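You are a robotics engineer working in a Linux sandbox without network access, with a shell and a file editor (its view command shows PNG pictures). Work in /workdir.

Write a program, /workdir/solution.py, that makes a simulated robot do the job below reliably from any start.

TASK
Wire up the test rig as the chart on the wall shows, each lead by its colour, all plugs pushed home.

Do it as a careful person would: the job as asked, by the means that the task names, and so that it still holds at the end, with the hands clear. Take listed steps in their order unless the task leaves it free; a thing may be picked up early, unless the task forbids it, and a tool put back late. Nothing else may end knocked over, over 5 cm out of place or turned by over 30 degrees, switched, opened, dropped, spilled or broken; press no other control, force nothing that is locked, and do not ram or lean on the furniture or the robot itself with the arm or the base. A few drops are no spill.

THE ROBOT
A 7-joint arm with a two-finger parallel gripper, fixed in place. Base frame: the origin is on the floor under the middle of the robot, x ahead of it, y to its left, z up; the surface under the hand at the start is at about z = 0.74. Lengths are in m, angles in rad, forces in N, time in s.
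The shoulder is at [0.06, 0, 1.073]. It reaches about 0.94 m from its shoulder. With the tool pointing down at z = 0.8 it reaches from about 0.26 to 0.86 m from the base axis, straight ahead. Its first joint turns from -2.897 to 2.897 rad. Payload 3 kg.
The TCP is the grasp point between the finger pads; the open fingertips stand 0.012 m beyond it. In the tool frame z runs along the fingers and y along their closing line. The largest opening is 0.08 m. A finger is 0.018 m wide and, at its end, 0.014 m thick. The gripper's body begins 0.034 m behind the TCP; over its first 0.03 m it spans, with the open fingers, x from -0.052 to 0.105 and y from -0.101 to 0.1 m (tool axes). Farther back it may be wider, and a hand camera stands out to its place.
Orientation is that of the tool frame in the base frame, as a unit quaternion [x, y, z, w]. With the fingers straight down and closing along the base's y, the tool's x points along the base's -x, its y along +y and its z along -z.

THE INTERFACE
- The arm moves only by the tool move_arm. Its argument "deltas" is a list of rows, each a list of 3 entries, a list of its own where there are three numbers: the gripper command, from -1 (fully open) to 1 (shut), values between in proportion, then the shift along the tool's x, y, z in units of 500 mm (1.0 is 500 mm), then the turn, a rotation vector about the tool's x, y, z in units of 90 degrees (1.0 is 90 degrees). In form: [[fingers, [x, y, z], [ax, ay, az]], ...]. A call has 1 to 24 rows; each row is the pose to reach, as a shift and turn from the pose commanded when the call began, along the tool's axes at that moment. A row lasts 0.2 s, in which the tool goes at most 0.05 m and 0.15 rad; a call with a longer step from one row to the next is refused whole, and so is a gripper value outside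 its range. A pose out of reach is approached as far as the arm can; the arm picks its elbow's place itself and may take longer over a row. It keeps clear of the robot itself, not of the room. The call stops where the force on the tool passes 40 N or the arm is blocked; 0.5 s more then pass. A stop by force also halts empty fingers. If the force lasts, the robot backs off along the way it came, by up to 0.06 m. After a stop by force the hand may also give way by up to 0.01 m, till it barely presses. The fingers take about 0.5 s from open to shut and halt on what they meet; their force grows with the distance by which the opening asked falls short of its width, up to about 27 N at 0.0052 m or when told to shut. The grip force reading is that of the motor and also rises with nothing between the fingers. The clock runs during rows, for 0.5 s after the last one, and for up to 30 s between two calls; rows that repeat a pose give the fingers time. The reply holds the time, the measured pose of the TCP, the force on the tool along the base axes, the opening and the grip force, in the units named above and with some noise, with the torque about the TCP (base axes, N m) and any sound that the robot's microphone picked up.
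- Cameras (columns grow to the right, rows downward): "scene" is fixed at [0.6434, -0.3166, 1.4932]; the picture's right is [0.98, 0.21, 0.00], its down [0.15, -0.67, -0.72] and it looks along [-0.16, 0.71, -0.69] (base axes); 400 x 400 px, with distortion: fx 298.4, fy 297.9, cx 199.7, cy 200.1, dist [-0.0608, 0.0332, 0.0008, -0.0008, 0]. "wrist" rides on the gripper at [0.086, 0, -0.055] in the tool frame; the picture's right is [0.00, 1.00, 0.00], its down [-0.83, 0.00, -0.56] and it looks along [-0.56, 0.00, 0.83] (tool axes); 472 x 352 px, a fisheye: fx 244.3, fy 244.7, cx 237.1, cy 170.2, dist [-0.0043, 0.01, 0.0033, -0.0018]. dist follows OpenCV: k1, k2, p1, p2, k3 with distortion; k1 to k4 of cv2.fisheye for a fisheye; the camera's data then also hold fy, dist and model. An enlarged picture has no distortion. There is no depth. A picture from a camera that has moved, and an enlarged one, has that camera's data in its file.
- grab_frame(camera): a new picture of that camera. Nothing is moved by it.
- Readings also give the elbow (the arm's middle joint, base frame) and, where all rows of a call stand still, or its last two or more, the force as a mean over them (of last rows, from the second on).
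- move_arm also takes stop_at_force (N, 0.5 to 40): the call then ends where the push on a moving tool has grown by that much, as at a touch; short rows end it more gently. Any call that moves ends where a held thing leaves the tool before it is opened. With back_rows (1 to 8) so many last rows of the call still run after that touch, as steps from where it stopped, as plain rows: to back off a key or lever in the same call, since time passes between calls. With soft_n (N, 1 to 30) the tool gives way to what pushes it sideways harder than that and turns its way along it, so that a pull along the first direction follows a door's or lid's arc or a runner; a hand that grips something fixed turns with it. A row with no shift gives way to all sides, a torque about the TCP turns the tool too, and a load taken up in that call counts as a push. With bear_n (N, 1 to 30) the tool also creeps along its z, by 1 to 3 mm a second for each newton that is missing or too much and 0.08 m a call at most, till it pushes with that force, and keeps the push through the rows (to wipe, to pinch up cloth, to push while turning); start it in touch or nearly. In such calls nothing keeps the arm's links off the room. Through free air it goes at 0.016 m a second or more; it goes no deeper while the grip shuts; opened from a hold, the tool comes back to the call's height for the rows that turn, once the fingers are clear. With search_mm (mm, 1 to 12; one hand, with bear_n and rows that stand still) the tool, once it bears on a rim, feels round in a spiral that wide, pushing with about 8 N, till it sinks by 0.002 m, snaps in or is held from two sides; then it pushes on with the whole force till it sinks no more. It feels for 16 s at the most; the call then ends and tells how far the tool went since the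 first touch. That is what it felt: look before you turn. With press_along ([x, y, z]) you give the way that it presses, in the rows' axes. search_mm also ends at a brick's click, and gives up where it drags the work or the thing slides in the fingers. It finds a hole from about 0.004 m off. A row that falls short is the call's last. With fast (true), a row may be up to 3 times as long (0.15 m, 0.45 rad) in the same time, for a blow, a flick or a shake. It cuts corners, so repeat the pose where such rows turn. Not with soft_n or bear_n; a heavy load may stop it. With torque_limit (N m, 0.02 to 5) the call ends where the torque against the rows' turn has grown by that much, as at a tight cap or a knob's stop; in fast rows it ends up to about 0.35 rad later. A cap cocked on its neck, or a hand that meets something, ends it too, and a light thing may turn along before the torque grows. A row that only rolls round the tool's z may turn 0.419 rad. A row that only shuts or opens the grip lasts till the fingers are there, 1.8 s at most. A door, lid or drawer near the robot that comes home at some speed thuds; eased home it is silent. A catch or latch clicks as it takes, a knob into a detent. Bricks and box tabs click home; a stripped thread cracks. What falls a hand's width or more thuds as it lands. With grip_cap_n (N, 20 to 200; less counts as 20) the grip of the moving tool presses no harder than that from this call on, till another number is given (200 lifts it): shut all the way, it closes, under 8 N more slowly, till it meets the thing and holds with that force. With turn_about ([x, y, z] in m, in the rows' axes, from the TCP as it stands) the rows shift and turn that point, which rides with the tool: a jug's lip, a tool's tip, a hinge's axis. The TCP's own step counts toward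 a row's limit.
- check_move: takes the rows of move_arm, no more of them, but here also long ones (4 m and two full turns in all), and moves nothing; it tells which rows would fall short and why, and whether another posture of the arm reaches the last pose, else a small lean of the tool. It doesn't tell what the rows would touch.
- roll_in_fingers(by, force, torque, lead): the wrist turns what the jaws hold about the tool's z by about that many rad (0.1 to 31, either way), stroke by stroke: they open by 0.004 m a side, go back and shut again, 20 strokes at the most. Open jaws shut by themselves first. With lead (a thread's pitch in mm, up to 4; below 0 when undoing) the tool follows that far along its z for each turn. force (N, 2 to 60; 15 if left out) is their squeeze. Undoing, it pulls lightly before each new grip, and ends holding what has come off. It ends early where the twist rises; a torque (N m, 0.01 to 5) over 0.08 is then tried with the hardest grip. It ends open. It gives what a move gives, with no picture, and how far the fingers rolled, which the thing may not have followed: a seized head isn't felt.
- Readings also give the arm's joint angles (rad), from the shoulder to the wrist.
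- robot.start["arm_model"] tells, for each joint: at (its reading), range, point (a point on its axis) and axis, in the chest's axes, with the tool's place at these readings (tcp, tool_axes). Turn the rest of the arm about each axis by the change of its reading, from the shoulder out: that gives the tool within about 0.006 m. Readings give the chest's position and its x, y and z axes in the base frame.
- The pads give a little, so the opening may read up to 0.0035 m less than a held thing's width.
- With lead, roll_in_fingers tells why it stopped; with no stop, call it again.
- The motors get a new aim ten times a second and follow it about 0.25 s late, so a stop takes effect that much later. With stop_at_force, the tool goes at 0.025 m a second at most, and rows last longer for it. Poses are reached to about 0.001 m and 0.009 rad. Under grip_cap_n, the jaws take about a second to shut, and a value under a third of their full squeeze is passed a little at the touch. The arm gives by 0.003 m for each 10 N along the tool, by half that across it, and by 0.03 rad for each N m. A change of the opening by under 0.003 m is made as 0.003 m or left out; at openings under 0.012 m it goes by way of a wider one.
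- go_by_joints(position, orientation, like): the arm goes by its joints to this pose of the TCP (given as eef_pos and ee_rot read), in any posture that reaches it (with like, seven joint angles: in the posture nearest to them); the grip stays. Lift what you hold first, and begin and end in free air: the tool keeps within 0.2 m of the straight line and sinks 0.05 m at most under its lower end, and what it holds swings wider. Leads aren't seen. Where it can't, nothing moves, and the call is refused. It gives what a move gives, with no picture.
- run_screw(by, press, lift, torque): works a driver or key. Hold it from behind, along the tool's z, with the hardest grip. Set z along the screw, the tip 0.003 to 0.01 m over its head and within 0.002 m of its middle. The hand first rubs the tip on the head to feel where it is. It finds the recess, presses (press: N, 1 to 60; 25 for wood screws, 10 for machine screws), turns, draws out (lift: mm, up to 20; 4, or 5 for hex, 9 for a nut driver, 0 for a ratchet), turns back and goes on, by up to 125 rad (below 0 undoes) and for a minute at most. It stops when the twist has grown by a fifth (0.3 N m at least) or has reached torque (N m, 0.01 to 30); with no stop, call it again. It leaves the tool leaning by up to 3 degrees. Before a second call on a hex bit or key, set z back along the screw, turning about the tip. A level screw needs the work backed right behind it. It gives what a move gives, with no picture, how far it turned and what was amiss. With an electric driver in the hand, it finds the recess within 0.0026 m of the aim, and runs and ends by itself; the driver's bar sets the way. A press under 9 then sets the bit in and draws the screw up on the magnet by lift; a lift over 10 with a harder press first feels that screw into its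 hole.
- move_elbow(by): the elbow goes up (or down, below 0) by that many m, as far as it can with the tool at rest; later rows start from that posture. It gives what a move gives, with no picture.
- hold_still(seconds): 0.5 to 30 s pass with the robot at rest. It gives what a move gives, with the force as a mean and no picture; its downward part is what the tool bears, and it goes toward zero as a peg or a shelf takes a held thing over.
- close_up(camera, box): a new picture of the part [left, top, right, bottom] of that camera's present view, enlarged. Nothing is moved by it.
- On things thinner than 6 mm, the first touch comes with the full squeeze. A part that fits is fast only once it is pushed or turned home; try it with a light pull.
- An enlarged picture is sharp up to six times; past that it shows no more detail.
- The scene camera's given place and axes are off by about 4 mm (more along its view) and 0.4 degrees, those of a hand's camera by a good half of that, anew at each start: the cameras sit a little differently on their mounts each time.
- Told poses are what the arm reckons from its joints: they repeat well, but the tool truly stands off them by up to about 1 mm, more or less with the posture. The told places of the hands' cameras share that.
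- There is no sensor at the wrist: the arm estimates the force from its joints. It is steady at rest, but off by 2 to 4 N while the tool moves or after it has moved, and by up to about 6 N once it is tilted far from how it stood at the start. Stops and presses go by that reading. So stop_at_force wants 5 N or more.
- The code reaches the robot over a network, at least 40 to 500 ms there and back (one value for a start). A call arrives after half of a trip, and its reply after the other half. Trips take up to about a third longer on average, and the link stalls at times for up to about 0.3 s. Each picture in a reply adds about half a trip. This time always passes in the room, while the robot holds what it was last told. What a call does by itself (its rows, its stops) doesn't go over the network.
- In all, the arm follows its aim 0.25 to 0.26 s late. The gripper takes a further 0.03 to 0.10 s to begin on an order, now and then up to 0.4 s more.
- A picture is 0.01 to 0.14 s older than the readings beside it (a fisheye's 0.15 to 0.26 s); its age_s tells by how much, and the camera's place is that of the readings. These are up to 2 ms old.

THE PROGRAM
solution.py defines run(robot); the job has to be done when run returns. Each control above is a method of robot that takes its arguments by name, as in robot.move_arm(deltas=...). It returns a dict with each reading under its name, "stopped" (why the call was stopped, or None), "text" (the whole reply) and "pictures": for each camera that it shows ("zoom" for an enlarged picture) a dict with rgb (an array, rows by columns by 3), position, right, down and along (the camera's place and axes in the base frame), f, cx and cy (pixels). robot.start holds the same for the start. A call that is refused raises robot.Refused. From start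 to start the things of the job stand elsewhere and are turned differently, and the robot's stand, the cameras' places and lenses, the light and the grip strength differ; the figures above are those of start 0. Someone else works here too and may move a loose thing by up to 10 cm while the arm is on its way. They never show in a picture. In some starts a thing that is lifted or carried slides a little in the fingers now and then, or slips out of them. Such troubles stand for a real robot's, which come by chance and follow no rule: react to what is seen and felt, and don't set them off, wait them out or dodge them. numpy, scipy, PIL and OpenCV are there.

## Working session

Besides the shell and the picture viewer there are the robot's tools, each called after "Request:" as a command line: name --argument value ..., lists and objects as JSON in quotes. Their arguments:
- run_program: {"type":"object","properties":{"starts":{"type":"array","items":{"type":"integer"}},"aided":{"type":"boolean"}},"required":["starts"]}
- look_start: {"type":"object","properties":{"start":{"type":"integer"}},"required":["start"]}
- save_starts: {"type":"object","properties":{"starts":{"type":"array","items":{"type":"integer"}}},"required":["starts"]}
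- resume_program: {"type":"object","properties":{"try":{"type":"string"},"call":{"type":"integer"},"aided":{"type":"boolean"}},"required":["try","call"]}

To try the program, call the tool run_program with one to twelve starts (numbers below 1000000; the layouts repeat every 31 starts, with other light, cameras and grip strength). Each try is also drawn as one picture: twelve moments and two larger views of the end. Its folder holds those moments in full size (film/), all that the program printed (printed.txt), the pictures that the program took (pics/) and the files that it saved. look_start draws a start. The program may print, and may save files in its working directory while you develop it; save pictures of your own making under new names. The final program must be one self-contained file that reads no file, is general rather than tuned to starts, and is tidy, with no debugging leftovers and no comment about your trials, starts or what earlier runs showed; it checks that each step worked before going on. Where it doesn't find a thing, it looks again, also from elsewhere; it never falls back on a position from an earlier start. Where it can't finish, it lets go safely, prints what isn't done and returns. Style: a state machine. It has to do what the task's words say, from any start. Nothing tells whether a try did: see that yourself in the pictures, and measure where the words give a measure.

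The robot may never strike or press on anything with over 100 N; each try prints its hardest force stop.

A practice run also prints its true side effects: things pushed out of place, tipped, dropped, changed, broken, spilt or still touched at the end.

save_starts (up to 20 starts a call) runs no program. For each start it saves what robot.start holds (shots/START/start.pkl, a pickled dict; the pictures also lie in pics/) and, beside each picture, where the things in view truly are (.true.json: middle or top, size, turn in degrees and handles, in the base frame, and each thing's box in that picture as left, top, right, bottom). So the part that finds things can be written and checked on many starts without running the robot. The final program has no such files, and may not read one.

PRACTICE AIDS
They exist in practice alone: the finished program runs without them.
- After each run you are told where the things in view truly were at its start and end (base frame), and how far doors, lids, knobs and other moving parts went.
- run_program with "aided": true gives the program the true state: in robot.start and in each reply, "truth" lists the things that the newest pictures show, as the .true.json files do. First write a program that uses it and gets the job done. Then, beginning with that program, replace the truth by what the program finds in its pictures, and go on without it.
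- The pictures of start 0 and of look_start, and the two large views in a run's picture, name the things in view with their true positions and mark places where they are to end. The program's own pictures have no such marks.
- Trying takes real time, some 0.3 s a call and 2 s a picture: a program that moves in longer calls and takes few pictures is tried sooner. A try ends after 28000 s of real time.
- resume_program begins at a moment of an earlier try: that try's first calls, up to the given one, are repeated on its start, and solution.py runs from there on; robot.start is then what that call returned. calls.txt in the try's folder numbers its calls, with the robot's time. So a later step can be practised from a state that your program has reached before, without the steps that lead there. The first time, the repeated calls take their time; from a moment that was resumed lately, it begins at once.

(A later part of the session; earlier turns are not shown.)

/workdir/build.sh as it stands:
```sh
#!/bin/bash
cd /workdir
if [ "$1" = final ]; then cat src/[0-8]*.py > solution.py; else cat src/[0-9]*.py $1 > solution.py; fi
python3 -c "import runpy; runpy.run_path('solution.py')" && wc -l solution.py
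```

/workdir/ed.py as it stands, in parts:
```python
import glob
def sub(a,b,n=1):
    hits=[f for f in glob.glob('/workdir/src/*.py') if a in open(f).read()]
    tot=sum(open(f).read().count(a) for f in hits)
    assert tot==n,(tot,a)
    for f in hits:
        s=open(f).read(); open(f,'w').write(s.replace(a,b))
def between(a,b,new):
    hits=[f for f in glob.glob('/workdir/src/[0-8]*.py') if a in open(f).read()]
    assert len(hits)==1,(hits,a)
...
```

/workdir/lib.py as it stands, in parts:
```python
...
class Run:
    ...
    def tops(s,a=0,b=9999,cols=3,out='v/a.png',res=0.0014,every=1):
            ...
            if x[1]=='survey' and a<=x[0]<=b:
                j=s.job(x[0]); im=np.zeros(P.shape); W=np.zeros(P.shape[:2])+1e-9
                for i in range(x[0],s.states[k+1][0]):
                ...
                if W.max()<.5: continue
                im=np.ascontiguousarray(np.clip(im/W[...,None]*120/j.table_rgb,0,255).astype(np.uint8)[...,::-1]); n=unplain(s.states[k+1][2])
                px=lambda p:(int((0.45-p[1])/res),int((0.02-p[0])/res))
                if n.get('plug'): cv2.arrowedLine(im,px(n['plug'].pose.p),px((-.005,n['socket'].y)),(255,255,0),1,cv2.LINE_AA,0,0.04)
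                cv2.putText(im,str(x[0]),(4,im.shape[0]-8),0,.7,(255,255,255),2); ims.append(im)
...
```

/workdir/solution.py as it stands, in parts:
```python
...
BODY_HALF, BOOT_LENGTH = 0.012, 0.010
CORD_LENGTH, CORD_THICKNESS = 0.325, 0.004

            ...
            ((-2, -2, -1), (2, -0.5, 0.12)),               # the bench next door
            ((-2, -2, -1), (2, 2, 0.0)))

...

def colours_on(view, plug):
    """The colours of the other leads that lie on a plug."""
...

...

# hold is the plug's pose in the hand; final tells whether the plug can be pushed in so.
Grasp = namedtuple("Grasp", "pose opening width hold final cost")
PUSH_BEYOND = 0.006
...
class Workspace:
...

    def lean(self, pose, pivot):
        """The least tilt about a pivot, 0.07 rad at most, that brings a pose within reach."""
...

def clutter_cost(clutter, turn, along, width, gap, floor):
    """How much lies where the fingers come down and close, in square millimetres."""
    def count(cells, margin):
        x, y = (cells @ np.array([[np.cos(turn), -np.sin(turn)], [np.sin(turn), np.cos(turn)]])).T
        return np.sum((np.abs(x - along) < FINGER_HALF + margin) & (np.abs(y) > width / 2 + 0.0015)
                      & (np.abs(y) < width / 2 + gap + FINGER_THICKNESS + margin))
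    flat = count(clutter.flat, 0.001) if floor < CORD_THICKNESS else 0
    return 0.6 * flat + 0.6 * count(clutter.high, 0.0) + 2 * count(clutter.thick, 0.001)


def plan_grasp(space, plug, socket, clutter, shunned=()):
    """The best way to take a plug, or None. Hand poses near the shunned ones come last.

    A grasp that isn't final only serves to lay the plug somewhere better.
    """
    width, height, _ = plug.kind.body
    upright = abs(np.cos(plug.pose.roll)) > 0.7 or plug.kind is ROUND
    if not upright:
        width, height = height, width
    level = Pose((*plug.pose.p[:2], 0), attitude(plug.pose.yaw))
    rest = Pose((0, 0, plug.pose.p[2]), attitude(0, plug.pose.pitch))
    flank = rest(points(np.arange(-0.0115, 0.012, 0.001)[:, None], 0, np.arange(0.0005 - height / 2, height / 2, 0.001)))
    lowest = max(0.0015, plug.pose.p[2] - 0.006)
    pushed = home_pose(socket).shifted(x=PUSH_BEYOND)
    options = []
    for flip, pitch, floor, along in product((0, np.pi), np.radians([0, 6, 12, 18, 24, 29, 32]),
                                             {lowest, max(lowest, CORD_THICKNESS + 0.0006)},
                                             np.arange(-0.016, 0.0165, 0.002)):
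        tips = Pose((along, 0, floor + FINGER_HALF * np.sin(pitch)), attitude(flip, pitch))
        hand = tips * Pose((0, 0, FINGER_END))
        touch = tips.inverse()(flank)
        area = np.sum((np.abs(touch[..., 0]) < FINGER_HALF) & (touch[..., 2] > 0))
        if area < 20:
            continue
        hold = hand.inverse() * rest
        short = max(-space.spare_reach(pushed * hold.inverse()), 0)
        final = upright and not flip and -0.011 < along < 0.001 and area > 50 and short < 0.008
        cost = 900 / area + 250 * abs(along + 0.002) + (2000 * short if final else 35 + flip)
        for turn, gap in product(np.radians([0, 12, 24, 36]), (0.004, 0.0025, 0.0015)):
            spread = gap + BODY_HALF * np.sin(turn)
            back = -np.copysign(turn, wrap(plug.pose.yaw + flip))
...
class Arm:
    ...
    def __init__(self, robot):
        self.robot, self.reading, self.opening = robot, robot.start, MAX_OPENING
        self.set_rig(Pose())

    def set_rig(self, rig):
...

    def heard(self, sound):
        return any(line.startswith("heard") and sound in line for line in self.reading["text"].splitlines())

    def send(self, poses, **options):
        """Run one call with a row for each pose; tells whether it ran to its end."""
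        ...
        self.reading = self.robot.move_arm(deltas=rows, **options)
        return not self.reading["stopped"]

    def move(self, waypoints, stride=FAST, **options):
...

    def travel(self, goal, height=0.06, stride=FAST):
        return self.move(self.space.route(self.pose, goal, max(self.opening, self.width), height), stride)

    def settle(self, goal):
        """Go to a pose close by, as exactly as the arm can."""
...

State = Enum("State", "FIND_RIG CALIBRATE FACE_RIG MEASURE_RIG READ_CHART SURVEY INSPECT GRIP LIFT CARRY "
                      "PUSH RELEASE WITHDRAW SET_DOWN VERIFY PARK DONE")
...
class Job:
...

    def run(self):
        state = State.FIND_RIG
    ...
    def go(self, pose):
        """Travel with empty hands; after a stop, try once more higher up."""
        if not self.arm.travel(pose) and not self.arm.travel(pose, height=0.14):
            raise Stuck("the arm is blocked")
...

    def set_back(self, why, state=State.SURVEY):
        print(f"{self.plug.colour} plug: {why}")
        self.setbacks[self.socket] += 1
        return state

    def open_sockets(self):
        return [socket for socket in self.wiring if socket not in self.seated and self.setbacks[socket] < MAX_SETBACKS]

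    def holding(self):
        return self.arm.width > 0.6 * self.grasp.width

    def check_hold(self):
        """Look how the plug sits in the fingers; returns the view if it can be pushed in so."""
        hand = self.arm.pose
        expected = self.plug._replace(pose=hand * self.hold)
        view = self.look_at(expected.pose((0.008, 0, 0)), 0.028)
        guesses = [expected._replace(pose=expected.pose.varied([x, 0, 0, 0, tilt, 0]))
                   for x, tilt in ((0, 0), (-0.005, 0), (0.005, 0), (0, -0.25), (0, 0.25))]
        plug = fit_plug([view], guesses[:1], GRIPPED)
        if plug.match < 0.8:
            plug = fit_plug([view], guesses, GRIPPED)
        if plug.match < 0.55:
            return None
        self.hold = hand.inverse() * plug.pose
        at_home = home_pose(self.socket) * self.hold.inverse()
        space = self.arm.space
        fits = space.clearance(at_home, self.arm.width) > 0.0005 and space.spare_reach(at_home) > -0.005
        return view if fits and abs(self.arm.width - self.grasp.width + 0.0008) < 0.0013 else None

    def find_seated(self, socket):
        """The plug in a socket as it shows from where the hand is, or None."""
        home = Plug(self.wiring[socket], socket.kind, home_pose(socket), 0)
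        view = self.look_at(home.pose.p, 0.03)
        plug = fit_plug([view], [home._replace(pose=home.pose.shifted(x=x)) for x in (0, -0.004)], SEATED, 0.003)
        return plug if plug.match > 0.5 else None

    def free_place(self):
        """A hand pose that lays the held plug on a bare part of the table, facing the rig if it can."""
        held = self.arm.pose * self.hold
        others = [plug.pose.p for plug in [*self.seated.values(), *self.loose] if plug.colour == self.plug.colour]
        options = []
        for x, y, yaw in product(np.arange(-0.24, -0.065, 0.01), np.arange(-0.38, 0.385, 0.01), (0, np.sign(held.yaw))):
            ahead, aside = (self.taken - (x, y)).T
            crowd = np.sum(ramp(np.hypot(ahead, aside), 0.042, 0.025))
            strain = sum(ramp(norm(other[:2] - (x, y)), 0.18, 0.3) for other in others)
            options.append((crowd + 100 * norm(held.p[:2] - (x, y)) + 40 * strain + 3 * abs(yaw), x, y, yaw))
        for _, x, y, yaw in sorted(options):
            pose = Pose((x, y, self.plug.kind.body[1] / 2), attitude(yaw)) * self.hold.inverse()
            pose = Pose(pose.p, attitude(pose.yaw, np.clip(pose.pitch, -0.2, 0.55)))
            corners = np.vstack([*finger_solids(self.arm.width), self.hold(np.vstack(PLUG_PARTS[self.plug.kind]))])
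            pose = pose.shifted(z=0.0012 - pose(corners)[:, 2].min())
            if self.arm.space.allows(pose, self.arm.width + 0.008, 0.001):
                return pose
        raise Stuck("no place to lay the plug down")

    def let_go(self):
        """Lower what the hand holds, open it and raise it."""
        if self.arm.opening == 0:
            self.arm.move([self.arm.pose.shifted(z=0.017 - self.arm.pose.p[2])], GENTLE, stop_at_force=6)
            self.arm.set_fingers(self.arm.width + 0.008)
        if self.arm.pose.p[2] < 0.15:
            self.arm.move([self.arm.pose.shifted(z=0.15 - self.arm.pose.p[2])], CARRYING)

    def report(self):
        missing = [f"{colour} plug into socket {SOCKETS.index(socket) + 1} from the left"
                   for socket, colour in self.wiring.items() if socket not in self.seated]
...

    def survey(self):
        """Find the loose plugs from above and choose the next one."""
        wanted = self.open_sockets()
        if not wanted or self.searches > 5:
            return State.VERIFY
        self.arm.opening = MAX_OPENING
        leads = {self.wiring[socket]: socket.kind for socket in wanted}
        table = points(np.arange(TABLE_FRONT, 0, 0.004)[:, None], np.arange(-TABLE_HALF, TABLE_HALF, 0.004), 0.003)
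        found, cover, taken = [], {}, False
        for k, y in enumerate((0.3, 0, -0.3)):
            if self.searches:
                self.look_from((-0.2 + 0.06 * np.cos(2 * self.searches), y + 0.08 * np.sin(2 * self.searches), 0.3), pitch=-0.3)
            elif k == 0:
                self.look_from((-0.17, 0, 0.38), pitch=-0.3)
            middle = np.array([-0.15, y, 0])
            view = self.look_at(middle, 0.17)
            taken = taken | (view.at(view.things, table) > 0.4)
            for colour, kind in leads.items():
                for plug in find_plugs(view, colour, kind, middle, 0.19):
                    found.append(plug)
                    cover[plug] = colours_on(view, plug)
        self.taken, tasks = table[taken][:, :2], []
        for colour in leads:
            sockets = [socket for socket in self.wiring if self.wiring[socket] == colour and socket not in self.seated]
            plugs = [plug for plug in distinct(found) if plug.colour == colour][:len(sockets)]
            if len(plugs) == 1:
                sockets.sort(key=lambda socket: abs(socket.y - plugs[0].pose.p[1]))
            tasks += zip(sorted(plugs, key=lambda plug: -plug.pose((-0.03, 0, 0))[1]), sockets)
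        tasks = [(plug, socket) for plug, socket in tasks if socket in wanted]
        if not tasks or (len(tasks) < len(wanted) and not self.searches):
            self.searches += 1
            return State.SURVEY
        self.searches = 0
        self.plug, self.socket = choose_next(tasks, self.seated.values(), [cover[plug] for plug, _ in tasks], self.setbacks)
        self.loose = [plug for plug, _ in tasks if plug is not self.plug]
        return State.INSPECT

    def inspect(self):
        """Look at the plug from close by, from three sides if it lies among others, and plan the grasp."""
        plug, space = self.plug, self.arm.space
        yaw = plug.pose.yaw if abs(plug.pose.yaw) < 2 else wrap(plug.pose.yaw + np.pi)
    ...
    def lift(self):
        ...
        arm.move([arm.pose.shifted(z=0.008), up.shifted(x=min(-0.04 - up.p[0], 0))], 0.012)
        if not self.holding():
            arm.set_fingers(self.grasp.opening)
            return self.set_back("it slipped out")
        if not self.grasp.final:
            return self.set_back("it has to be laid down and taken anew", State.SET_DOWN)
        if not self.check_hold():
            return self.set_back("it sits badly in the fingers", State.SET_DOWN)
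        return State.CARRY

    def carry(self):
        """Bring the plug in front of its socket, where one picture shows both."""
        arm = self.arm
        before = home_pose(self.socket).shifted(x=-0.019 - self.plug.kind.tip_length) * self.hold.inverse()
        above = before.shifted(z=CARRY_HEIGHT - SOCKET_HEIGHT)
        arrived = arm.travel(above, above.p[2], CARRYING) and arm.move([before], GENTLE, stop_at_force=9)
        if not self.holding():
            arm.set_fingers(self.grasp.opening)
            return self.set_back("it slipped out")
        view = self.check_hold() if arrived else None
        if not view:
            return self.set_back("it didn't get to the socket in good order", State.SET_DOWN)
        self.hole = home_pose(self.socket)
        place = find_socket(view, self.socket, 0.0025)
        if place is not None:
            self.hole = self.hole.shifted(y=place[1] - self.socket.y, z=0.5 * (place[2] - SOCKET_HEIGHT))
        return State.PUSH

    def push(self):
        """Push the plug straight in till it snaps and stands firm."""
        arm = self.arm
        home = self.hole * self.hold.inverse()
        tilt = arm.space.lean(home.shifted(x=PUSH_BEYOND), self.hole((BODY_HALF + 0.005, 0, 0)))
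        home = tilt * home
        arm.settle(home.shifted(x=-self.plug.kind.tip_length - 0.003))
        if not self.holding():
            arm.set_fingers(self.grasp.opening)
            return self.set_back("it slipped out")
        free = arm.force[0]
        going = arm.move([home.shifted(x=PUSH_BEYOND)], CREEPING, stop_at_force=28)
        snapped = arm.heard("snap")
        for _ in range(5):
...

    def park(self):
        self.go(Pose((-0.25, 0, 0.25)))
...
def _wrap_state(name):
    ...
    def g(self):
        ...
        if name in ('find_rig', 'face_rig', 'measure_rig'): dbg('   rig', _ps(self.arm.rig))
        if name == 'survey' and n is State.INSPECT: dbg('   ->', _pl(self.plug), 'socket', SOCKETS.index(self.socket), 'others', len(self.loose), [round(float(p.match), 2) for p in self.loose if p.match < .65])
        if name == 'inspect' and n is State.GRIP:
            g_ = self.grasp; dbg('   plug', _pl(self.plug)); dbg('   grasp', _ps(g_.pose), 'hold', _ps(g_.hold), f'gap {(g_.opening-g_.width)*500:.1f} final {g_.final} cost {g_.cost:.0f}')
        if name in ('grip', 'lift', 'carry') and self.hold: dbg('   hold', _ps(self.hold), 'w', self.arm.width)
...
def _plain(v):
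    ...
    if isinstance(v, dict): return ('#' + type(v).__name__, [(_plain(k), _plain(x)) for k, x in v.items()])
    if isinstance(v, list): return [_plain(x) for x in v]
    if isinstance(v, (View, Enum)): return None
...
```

View /workdir/v/a.png

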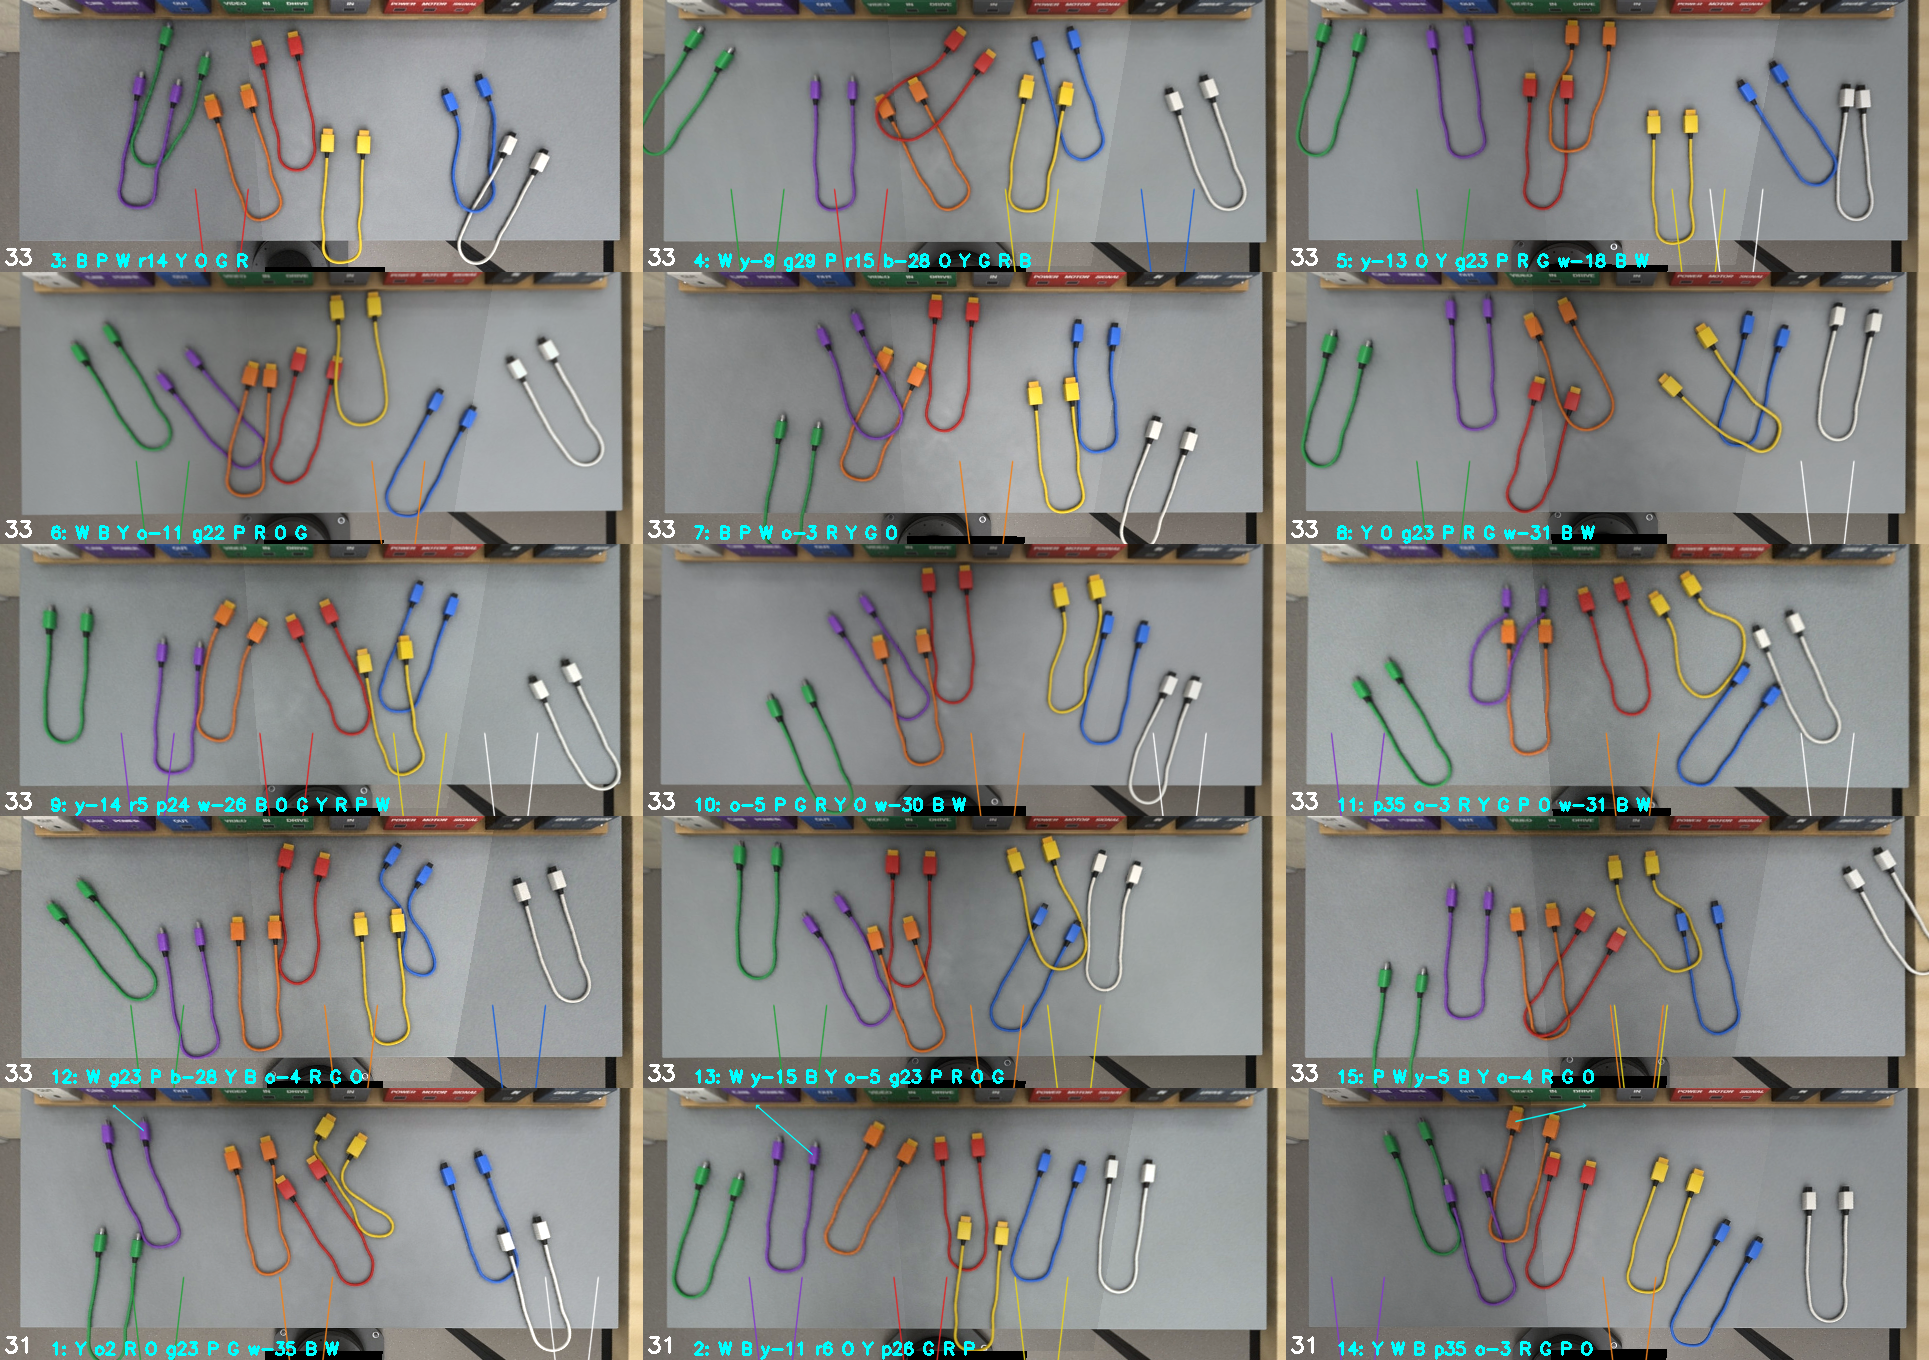

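```bash
cd /workdir && python3 - <<'EOF'
from ed import *
between("def colours_on(view, plug):",None,"")
sub('''# hold is the plug's pose in the hand; final tells whether the plug can be pushed in so.
Grasp = namedtuple("Grasp", "pose opening width hold final cost")''','''# hold is the pose in the hand of what it takes.
Grasp = namedtuple("Grasp", "pose opening width hold cost")''')
sub("            ((-2, -2, -1), (2, 2, 0.0)))","            ((TABLE_FRONT - 0.003, -2, -1), (2, 2, 0.0)))")
sub('''    def lean(self, pose, pivot):''','''    def within_reach(self, pose):
        """The pose, drawn in towards the robot as far as need be."""
        return pose.shifted(*heading(bearing(pose.p - self.shoulder)) * min(1.1 * self.spare_reach(pose), 0))

    def lean(self, pose, pivot):''')
between("def clutter_cost(",None,'''def clutter_cost(clutter, turn, along, width, gap, floor):
    """How much lies on a plug or where the fingers come down and close, in weighted square millimetres."""
    def count(cells, margin):
        x, y = (cells @ attitude(turn)[:2, :2]).T
        return np.sum((np.abs(x - along) < FINGER_HALF + margin) & (np.abs(y) > width / 2 + 0.0015)
                      & (np.abs(y) < width / 2 + gap + FINGER_THICKNESS + margin))
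    flat = count(clutter.flat, 0.001) if floor < CORD_THICKNESS else 0
    return 0.6 * flat + 0.6 * count(clutter.high, 0.0) + 2 * count(clutter.thick, 0.001)


def shunning(pose, shunned):
    """The cost of a hand pose for being like those that led to nothing."""
    return sum(25 * ramp(norm(pose.p - other.p) + 0.02 * pose.angle_to(other), 0.010, 0.002) for other in shunned)


def plan_grasp(space, plug, socket, clutter, shunned):
    """The best way to take a plug so that it can be pushed into its socket, or None."""
    width, height, _ = plug.kind.body
    if abs(np.cos(plug.pose.roll)) < 0.7 and width > height:
        return None
    level = Pose((*plug.pose.p[:2], 0), attitude(plug.pose.yaw))
    rest = Pose((0, 0, plug.pose.p[2]), attitude(0, plug.pose.pitch))
    flank = rest(points(np.arange(-0.0115, 0.012, 0.001)[:, None], 0, np.arange(0.0005 - height / 2, height / 2, 0.001)))
    lowest = max(0.0015, plug.pose.p[2] - 0.006)
    pushed = home_pose(socket).shifted(x=PUSH_BEYOND)
    options = []
    for pitch, floor, along in product(np.radians([-12, -6, 0, 6, 12, 18, 24, 29, 32]),
                                       {lowest, max(lowest, CORD_THICKNESS + 0.0006)}, np.linspace(-0.010, 0, 6)):
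        tips = Pose((along, 0, floor + FINGER_HALF * abs(np.sin(pitch))), attitude(0, pitch))
        hand = tips * Pose((0, 0, FINGER_END))
        touch = tips.inverse()(flank)
        area = np.sum((np.abs(touch[..., 0]) < FINGER_HALF) & (touch[..., 2] > 0))
        hold = hand.inverse() * rest
        short = max(-space.spare_reach(pushed * hold.inverse()), 0)
        if area < 50 or short > 0.008 or space.clearance(home_pose(socket) * hold.inverse(), width) < 0.0015:
            continue
        cost = 900 / area + 250 * abs(along + 0.002) + 2000 * short + 10 * max(hold.pitch, 0)
        for turn, gap in product(np.radians([0, 12, 24, 36]), (0.004, 0.0025, 0.0015)):
            spread = gap + BODY_HALF * np.sin(turn)
            back = -np.copysign(turn, plug.pose.yaw)
            options.append((cost + 40 * turn + 0.008 / gap + clutter_cost(clutter, back, along, width, spread, floor),
                            level * Pose(R=attitude(back)) * hand, hold, width + 2 * spread))
    best = None
    for cost, pose, hold, opening in sorted(options, key=lambda option: option[0]):
        if best and cost >= best.cost:
            break
        cost += shunning(pose, shunned)
        if (not best or cost < best.cost) and space.allows(pose, opening, 0.0012):
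            best = Grasp(pose, opening, width, hold, cost)
    return best


def plan_cord_grasps(space, view, lead, links, shunned):
    """The ways to pinch a cord that a close-up shows, best first; links gives each choice of link its cost.

    The x axis of the hold runs along the cord, from the lead's first end to its second.
    """
    opening, across = 0.014, np.linspace(-0.008, 0.008, 33)
    fingertips = points(np.arange(-0.010, 0.0105, 0.001)[:, None], np.r_[-22:-4, 5:23] * 0.001, 0)
    grasps = []
    for link, cost in links.items():
        cord = Pose((*lead.cord[link], CORD_THICKNESS / 2), attitude(bearing(lead.cord[link + 1] - lead.cord[link - 1])))
        profile = view.at(view.paint[lead.colour], cord(points([[-0.003], [0], [0.003]], across, 0))).mean(0)
        if profile.max() < 0.6:
            continue
        cord = cord * Pose((0, np.average(across, weights=profile ** 2), 0))
        cost += 0.5 * view.at(np.maximum(view.things > 0.5, view.hidden), cord(fingertips), 1.0).sum()
        for flip, floor in product((0, np.pi), (-0.009, 0.0008)):
            pose = Pose((*cord.p[:2], floor + FINGER_END), attitude(cord.yaw + flip))
            if space.allows(pose, opening, 0.0005):
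                grasps.append(Grasp(pose, opening, CORD_THICKNESS, pose.inverse() * cord,
                                    cost + 100 * floor + abs(space.swing(pose)) + shunning(pose, shunned)))
    return sorted(grasps, key=lambda grasp: grasp.cost)


def arc(pose, offset):
    """The way that raises a cord's middle from a pose till its plugs, which lie at an offset, hang free."""
    poses = [pose.shifted(*offset * (1 - np.cos(angle)), HALF_LEAD * np.sin(angle)) for angle in np.linspace(0, np.pi / 2, 6)]
    return poses + [poses[-1].shifted(z=0.045)]


''')
sub("CORD_LENGTH, CORD_THICKNESS = 0.325, 0.004","CORD_LENGTH, CORD_THICKNESS, HALF_LEAD = 0.325, 0.004, 0.188")

# arm
sub('''        self.robot, self.reading, self.opening = robot, robot.start, MAX_OPENING
''','''        self.robot, self.reading, self.opening = robot, robot.start, MAX_OPENING
        self.sounds = set()
''')
between("    def heard(self, sound):","    def send(","")
sub('''        return not self.reading["stopped"]
''','''        self.sounds |= {sound for sound, line in product(("snap", "pop"), self.reading["text"].splitlines())
                        if line.startswith("heard") and sound in line}
        return not self.reading["stopped"]
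''')
between("    def travel(self, goal","    def settle(",'''    def route(self, goal, height):
        return self.space.route(self.pose, goal, max(self.opening, self.width), height)

    def haul(self, waypoints, wary):
        """Move with a lead in the hand; if it may snag, go slowly and stop at a pull."""
        if not wary:
            return self.move(waypoints, CARRYING)
        return all(self.move([goal], CARRYING, stop_at_force=8) or self.move([goal], CARRYING, stop_at_force=8)
                   for goal in waypoints)

''')

# job
between("State = Enum(","    def run(self):",'''State = Enum("State", "FIND_RIG CALIBRATE FACE_RIG MEASURE_RIG READ_CHART SURVEY CHOOSE "
                      "INSPECT GRIP LIFT CARRY PUSH RELEASE WITHDRAW SET_DOWN "
                      "FREE_LEAD TAKE_CORD LAY_ASIDE TUG VERIFY PARK DONE")
MAX_SETBACKS = 16
CARRY_HEIGHT = 0.042


class Job:
    """The state machine. Each state is the method of its name, which returns the next state."""

    def __init__(self, robot):
        self.robot, self.arm = robot, Arm(robot)
        self.camera = HandCamera(robot, self.arm)
        self.table_rgb = None
        self.wiring = {}             # socket: colour, as the chart has it
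        self.seated = {}             # socket: the plug that is home in it
        self.leads = []              # as the last survey showed them
        self.setbacks = Counter()    # colour: tries that came to nothing
        self.stalls = Counter()      # colour: setbacks since its lead last got on
        self.moved = Counter()       # colour: times that its lead was moved by the cord
        self.searches = 0            # looks in a row that didn't show what was sought
        self.shunned = []            # grasp poses that led to nothing
        self.lead = self.plug = self.socket = self.aside = self.grasp = self.hold = self.hole = None

''')
sub('''        if not self.arm.travel(pose) and not self.arm.travel(pose, height=0.14):''','''        if not any(self.arm.move(self.arm.route(pose, height)) for height in (0.06, 0.14)):''')
between("    def set_back(self","    def check_hold(",'''    def set_back(self, why, state=State.SURVEY):
        print(f"{self.lead.colour} lead: {why}")
        self.setbacks[self.lead.colour] += 1
        self.stalls[self.lead.colour] += 1
        return state

    def colours_to_do(self):
        return {colour for socket, colour in self.wiring.items()
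                if socket not in self.seated and self.setbacks[colour] + self.moved[colour] < MAX_SETBACKS}

    def holding(self):
        return self.arm.width > max(self.grasp.width - 0.005, 0.001)

    def haul(self, waypoints):
        """Move what the hand holds; tells whether it arrived."""
        return self.arm.haul(waypoints, wary=bool(self.lead.under)) and self.holding()

    def pinch(self, pose):
        """Go down to a pose and shut the fingers; tells whether they hold what the grasp is for."""
        arm = self.arm
        self.shunned.append(pose)
        if arm.move([pose], GENTLE, stop_at_force=7):
            arm.settle(pose)
        if arm.pose.p[2] < pose.p[2] + 0.004:
            arm.set_fingers(0)
            if self.holding() and arm.width < self.grasp.width + 0.002:
                return True
        self.drop()
        return False

    def drop(self):
        """Open the fingers a little and rise clear of the leads."""
        if self.arm.opening == 0:
            self.arm.set_fingers(max(self.arm.width + 0.007, 0.013))
        self.arm.move([self.arm.pose.shifted(z=0.045)], CARRYING)

''')
between("    def free_place(self):","    def report(",'''    def free_place(self):
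        """A hand pose that lays the held plug on a bare part of the table, facing the rig if it can."""
        held, lead = self.arm.pose * self.hold, self.lead
        cord = lead.cord if norm(lead.cord[0] - cord_end(self.plug)) > norm(lead.cord[-1] - cord_end(self.plug)) else lead.cord[::-1]
        partner, origin = plug_places(cord)
        outward = 1 if self.socket == lead.sockets[0] else -1
        places = np.array(list(product(np.arange(-0.26, -0.075, 0.01), np.arange(-0.39, 0.395, 0.01))))
        costs = (sum(crowding(places, other.cord) for other in self.leads if other is not lead)
                 + crowding(places, cord[:MIDDLE]) + 3 * norm(places - held.p[:2], axis=1)
                 + 2 * ramp(norm(places - origin, axis=1), 0.04, 0.02) + 9 * ramp(norm(places - partner, axis=1), 0.22, 0.4)
                 + ramp(outward * (places[:, 1] - partner[1]), 0.04, 0))
        for x, y in places[np.argsort(costs)]:
            yaw = np.sign(y - partner[1]) * ramp(partner[0] - x, 0.05, 0.2)
            pose = Pose((x, y, 0), attitude(yaw)) * self.hold.inverse()
            pose = Pose(pose.p, attitude(pose.yaw, np.clip(pose.pitch, -0.2, 0.55)))
            corners = np.vstack([*finger_solids(self.arm.width), self.hold(np.vstack(PLUG_PARTS[self.plug.kind]))])
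            pose = pose.shifted(z=0.0012 - pose(corners)[:, 2].min())
            if self.arm.space.allows(pose, self.arm.width + 0.008, 0.001):
                return pose
        raise Stuck("no place to lay the plug down")

    def let_go(self):
        """Lower what the hand holds, open it and raise it."""
        if self.arm.opening == 0:
            self.arm.move([self.arm.pose.shifted(z=0.017 - self.arm.pose.p[2])], GENTLE, stop_at_force=6)
        self.drop()
        self.arm.move([self.arm.pose.shifted(z=max(0.15 - self.arm.pose.p[2], 0))])

''')
between("    def survey(self):","    def push(self):",'''    def survey(self):
        """Find the plugs from above, trace the cords and see which lead lies on which."""
        wanted = self.colours_to_do()
        if not wanted or self.searches > 5 or "pop" in self.arm.sounds:
            return State.VERIFY
        self.arm.opening = MAX_OPENING
        kinds = {colour: socket.kind for socket, colour in self.wiring.items()}
        found, paints = [], dict.fromkeys(kinds, 0)
        for k, y in enumerate((0.3, 0, -0.3)):
            if self.searches:
                self.look_from((*(-0.11, y) + (0.02, 0.08) * heading(2 * self.searches), 0.3), pitch=-0.3)
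            elif k == 0:
                self.look_from((-0.17, 0, 0.38), pitch=-0.3)
            middle = np.array([-0.17, y, 0])
            view = self.look_at(middle, 0.19)
            for colour in kinds:
                paints[colour] = np.maximum(paints[colour], view.at(view.paint[colour] * view.before_rig, MAP))
            for colour in sorted(wanted):
                found += find_plugs(view, colour, kinds[colour], middle, 0.19)
        plugs, self.leads = distinct([*self.seated.values(), *found]), []
        for colour in kinds:
            own = [plug for plug in plugs if plug.colour == colour]
            if own:
                self.leads.append(find_lead(paints, [socket for socket in SOCKETS if self.wiring[socket] == colour], own))
        for upper, lower in permutations(self.leads, 2):
            if lies_on(paints, upper, lower):
                lower.under.add(upper.colour)
        unseen = wanted - {lead.colour for lead in self.leads}
        self.searches = self.searches + 1 if unseen == wanted or (unseen and not self.searches) else 0
        return State.SURVEY if self.searches else State.CHOOSE

    def choose(self):
        """Finish a lead that is begun, or else make the move that leaves the least to do."""
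        begun = [lead for lead in self.leads if lead.colour in self.colours_to_do() and self.seated.keys() & lead.sockets]
        if begun:
            self.lead, self.aside = min(begun, key=lambda lead: self.setbacks[lead.colour] // 3), None
            self.plug, (self.socket,) = self.lead.ends[1], set(self.lead.sockets) - set(self.seated)
        else:
            _, self.lead, self.aside = min(self.moves(), key=lambda move: move[0] + 0.1 * self.setbacks[move[1].colour])
            places = np.array([plug.pose.p[:2] for plug in self.lead.ends])
            _, index, self.socket, _ = first_plug(places, self.lead.sockets)
            self.plug = self.lead.ends[index]
        if self.aside is not None:
            return State.TAKE_CORD
        return State.FREE_LEAD if self.stalls[self.lead.colour] % 3 == 2 else State.INSPECT

    def inspect(self):
        """Look at the plug from close by, from three sides if it lies among others, and plan the grasp."""
        plug, space = self.plug, self.arm.space
        yaw = np.clip(plug.pose.yaw, -1.6, 1.6)
        around = Pose(plug.pose.p, attitude(yaw))
        self.look_from(around((-0.035, 0, 0.15)), yaw, -0.1)
        views = [self.look_at(plug.pose.p, 0.045)]
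        plugs = [other for other in find_plugs(views[0], plug.colour, plug.kind, plug.pose.p, 0.035)
                 if norm(other.pose.p - plug.pose.p) < (0.015 if plug.match else 0.04)]
        if not plugs:
            return self.set_back("the plug isn't where it was seen")
        plug = max(plugs, key=lambda other: other.match - 15 * norm(other.pose.p - plug.pose.p))
        clutter = find_clutter(views, plug)
        plain = plug.match > 0.85 and abs(plug.pose.roll) < 0.1 and clutter_cost(clutter, 0, -0.002, 0, 0.015, 0) < 3
        if not plain or self.stalls[plug.colour]:
            for side in (-1, 1):
                self.look_from(around((-0.05 + 0.03 * side, 0.075 * side, 0.135)), yaw, -0.1)
                views.append(self.look_at(plug.pose.p, 0.045))
            plug = fit_plug(views, resting_guesses(plug), ANYHOW)
            clutter = find_clutter(views, plug)
            if plug.match < 0.5:
                return self.set_back("the plug doesn't show clearly")
        self.plug = plug
        self.grasp = plan_grasp(space, plug, self.socket, with_seated(clutter, plug, self.seated.values()), self.shunned)
        if self.grasp and self.grasp.cost < 50 + 15 * self.setbacks[plug.colour]:
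            return State.GRIP
        return self.set_back("the fingers can't get at the plug", State.FREE_LEAD)

    def grip(self):
        """Look once more from just above the plug, then go down and shut the fingers on it."""
        arm, pose = self.arm, self.grasp.pose
        arm.opening = self.grasp.opening
        self.go(pose.shifted(z=0.03))
        seen = fit_plug([self.look_at(self.plug.pose.p, 0.03)], [self.plug], LYING)
        ahead, aside, _ = self.plug.pose.inverse()(seen.pose.p)
        if seen.match < 0.4 or abs(ahead) > 0.006 or abs(aside) > 0.004 or seen.pose.angle_to(self.plug.pose) > 0.15:
            return self.set_back("the plug has moved")
        if not self.pinch(pose * Pose((0, aside, 0))):
            return self.set_back("the fingers didn't get the plug alone")
        self.hold = self.grasp.hold.shifted(*(pose.p - arm.pose.p) @ pose.R * (1, 0, 1))
        return State.LIFT

    def lift(self):
        """Raise the plug and look how it is held."""
        pose = self.arm.pose
        up = pose.shifted(z=CARRY_HEIGHT - (pose * self.hold).p[2])
        if self.haul([pose.shifted(z=0.008), up.shifted(x=min(-0.04 - up.p[0], 0))]) and self.check_hold():
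            return State.CARRY
        return self.set_back("the plug didn't come up in good order", State.SET_DOWN)

    def carry(self):
        """Bring the plug in front of its socket, where one picture shows both."""
        arm = self.arm
        before = home_pose(self.socket).shifted(x=-0.019 - self.plug.kind.tip_length) * self.hold.inverse()
        above = before.shifted(z=CARRY_HEIGHT - SOCKET_HEIGHT)
        arrived = self.haul(arm.route(above, above.p[2])) and arm.haul([before], wary=True) and self.holding()
        view = self.check_hold() if arrived else None
        if not view:
            return self.set_back("the plug didn't get to the socket in good order", State.SET_DOWN)
        self.hole = home_pose(self.socket)
        place = find_socket(view, self.socket, 0.0025)
        if place is not None:
            self.hole = self.hole.shifted(y=place[1] - self.socket.y, z=0.5 * (place[2] - SOCKET_HEIGHT))
        return State.PUSH

''')
between('''        if not self.holding():
            arm.set_fingers(self.grasp.opening)
            return self.set_back("it slipped out")
        free =''',"    def park(self):",'''        if not self.holding():
            return self.set_back("the plug slipped out", State.WITHDRAW)
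        free = arm.force[0]
        arm.sounds.discard("snap")
        going = arm.move([home.shifted(x=PUSH_BEYOND)], CREEPING, stop_at_force=28)
        for _ in range(5):
            if not going or free - arm.force[0] > (20 if "snap" in arm.sounds else 30) or arm.pose.p[0] > home.p[0] + 0.004:
                break
            going = arm.move([arm.pose.shifted(x=0.0015)], CREEPING)
        short = home.p[0] - arm.pose.p[0]
        arm.move([arm.pose.shifted(x=-max(free - arm.force[0] - 5, 0) / ARM_STIFFNESS)])
        if "snap" in arm.sounds or (short < 0.001 and self.holding()):
            return State.RELEASE
        return self.set_back("the plug didn't go in", State.WITHDRAW)

    def release(self):
        """Let go of the plug, rise and look whether it is home."""
        arm = self.arm
        arm.set_fingers(self.grasp.width + 0.006)
        arm.move([arm.pose.shifted(x=-0.002, z=0.012), arm.pose.shifted(x=-0.01, z=0.04)], CARRYING)
        if not self.is_home(self.socket, look_first=True):
            return self.set_back("the plug isn't home")
        self.seated[self.socket] = self.plug._replace(pose=home_pose(self.socket), match=np.inf)
        self.stalls[self.plug.colour], self.shunned = 0, []
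        return State.SURVEY

    def withdraw(self):
        """Draw a plug that didn't go in back from the socket."""
        self.arm.move([self.arm.pose.shifted(x=-0.025)], GENTLE)
        return State.SET_DOWN

    def set_down(self):
        """Lay the held plug on a bare part of the table; if its cord is caught, lay it where it is."""
        arm = self.arm
        if self.holding():
            pose = self.free_place()
            above = pose.shifted(z=CARRY_HEIGHT - 0.006)
            arm.haul(arm.route(above, above.p[2]), wary=True)
            arm.move([arm.pose.shifted(z=pose.p[2] - arm.pose.p[2])], GENTLE, stop_at_force=7)
        self.drop()
        return State.SURVEY

    def free_lead(self):
        """Decide how to get at an awkward plug: lay its whole lead aside or tug it out by its cord."""
        moves = [(cost, y) for cost, lead, y in self.moves() if lead is self.lead and y is not None]
        self.aside = min(moves)[1] if moves else None
        return State.TAKE_CORD

    def take_cord(self):
        """Pinch the cord where it lies free: in its middle to lay the lead aside, or else near the plug."""
        lead, space = self.lead, self.arm.space
        if self.aside is not None:
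            best, spread = MIDDLE, 3
        else:
            nearer_start = norm(lead.cord[0] - cord_end(self.plug)) < norm(lead.cord[-1] - cord_end(self.plug))
            best, spread = (1 if nearer_start else LINKS - 1), 10
        links = {link: 30 * abs(link - best) / spread for link in range(1, LINKS) if abs(link - best) <= spread}
        place = np.r_[lead.cord[list(links)].mean(0), 0]
        self.look_from(place + (-0.02, 0, 0.2), pitch=-0.2)
        grasps = plan_cord_grasps(space, self.look_at(place, 0.07), lead, links, self.shunned)
        if self.aside is not None:
            grasps = [grasp for grasp in grasps if space.allows(self.aside_pose(grasp), grasp.opening, 0)]
            if not grasps or grasps[0].cost > 50:
                self.aside = None
                return self.set_back("the fingers can't get at the cord's middle", State.TAKE_CORD)
        if not grasps:
            return self.set_back("the fingers can't get at the cord")
        self.grasp = grasps[0]
        self.arm.opening = self.grasp.opening
        self.go(self.grasp.pose.shifted(z=0.03))
        if not self.pinch(self.grasp.pose):
            return self.set_back("the fingers didn't get the cord alone")
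        self.moved[lead.colour] += 1
        self.stalls[lead.colour] = 0
        return State.TUG if self.aside is None else State.LAY_ASIDE

    def lay_aside(self):
        """Hoist the lead by its middle and lay it out at the table's front edge, its plugs facing the rig."""
        arm = self.arm
        tips = np.mean([plug.pose((BODY_HALF, 0, 0)) for plug in self.lead.ends], 0)
        up = [arm.space.within_reach(pose) for pose in arc(arm.pose, (tips - arm.pose.p)[:2])]
        down = arc(self.aside_pose(self.grasp), np.array([HALF_LEAD - 0.015, 0]))[::-1]
        if not (self.haul(up) and arm.move(down, CARRYING)):
            self.set_back("it didn't come away freely")
            if self.holding():
                arm.haul([up[0].shifted(z=0.01)], wary=True)
        self.drop()
        return State.SURVEY

    def tug(self):
        """Draw the plug back by its cord, out of whatever it lies in."""
        pose, plug = self.arm.pose, self.plug
        self.hold = pose.inverse() * Pose((*plug.pose.p[:2], plug.kind.body[1] / 2), attitude(plug.pose.yaw))
        self.arm.haul([pose.shifted(z=0.008), pose.shifted(*-0.03 * heading(plug.pose.yaw), 0.015)], wary=True)
        return State.SET_DOWN

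    def verify(self):
        """Look along the row once more; a plug that has come out is taken up again."""
        self.arm.opening, again = MAX_OPENING, "pop" in self.arm.sounds
        self.arm.sounds.clear()
        for socket in SOCKETS:
            if socket in self.seated and not self.is_home(socket):
                colour, again = self.seated.pop(socket).colour, True
                print(f"{colour} lead: a plug has come out")
                self.setbacks[colour] += 1
        return State.SURVEY if again else State.PARK

''')
between("    def find_seated(self, socket):","    def free_place(",'''    def is_home(self, socket, look_first=False):
        """Whether a socket's plug is seen to be home, from where the hand is or else from near by."""
        home = Plug(self.wiring[socket], socket.kind, home_pose(socket), 0)
        for aside in [None] * look_first + [0, 0.04, -0.04]:
            if aside is not None:
                self.look_from((-0.09, socket.y + aside, 0.14))
            guesses = [home._replace(pose=home.pose.shifted(x=x)) for x in (0, -0.004)]
            plug = fit_plug([self.look_at(home.pose.p, 0.03)], guesses, SEATED, 0.003)
            if plug.match > 0.5 and plug.pose.p[0] > -BODY_HALF - 0.002:
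                return True
        return False

    def moves(self):
        loose = [lead for lead in self.leads if lead.colour in self.colours_to_do() and not self.seated.keys() & lead.sockets]
        fixed = [lead.cord for lead in self.leads if all(lead is not other for other in loose)]
        return rank_moves(loose, fixed, self.moved)

    def aside_pose(self, grasp):
        """Where the hand lets go of the cord's middle. The side of the lead that is up stays up."""
        cord = self.lead.cord
        bend = wrap(bearing(cord[MIDDLE + 5] - cord[MIDDLE]) - bearing(cord[MIDDLE] - cord[MIDDLE - 5]))
        return Pose((ASIDE_X + 0.022 - HALF_LEAD, self.aside, FINGER_END + 0.002),
                    attitude(-np.copysign(np.pi / 2, bend) - grasp.hold.yaw))

''')
# debug shim
sub("if name == 'survey' and n is State.INSPECT: dbg('   ->', _pl(self.plug), 'socket', SOCKETS.index(self.socket), 'others', len(self.loose), [round(float(p.match), 2) for p in self.loose if p.match < .65])",
"""if name == 'choose': dbg('   ->', _pl(self.plug), 'socket', SOCKETS.index(self.socket), 'aside', self.aside, 'under', self.lead.under, [(p.colour, round(float(p.match), 2)) for l in self.leads for p in l.ends if p.match < .62])
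        if name == 'take_cord' and self.grasp: dbg('   cord grasp', _ps(self.grasp.pose), f'cost {self.grasp.cost:.0f} w {self.arm.width}')""")
sub(" final {g_.final}","")
sub("    if isinstance(v, list): return [_plain(x) for x in v]","    if isinstance(v, list) or (isinstance(v, tuple) and v and hasattr(v[0], '_fields')): return [_plain(x) for x in v]")
EOF
python3 - <<'EOF'
s=open('/workdir/lib.py').read()
s=s.replace("n=unplain(s.states[k+1][2])","n=unplain(s.states[min(k+2,len(s.states)-1)][2])")
s=s.replace("px((-.005,n['socket'].y))","px((-.005,n['socket'].y) if n.get('aside') is None else (-.33,n['aside']))")
s=s.replace("im=np.zeros(P.shape); W","im=np.zeros(P.shape); W")
open('/workdir/lib.py','w').write(s)
EOF
./build.sh; python3 -m pyflakes solution.py 2>&1 | head
```

```text
1608 solution.py
python3.13: No module named pyflakes
```

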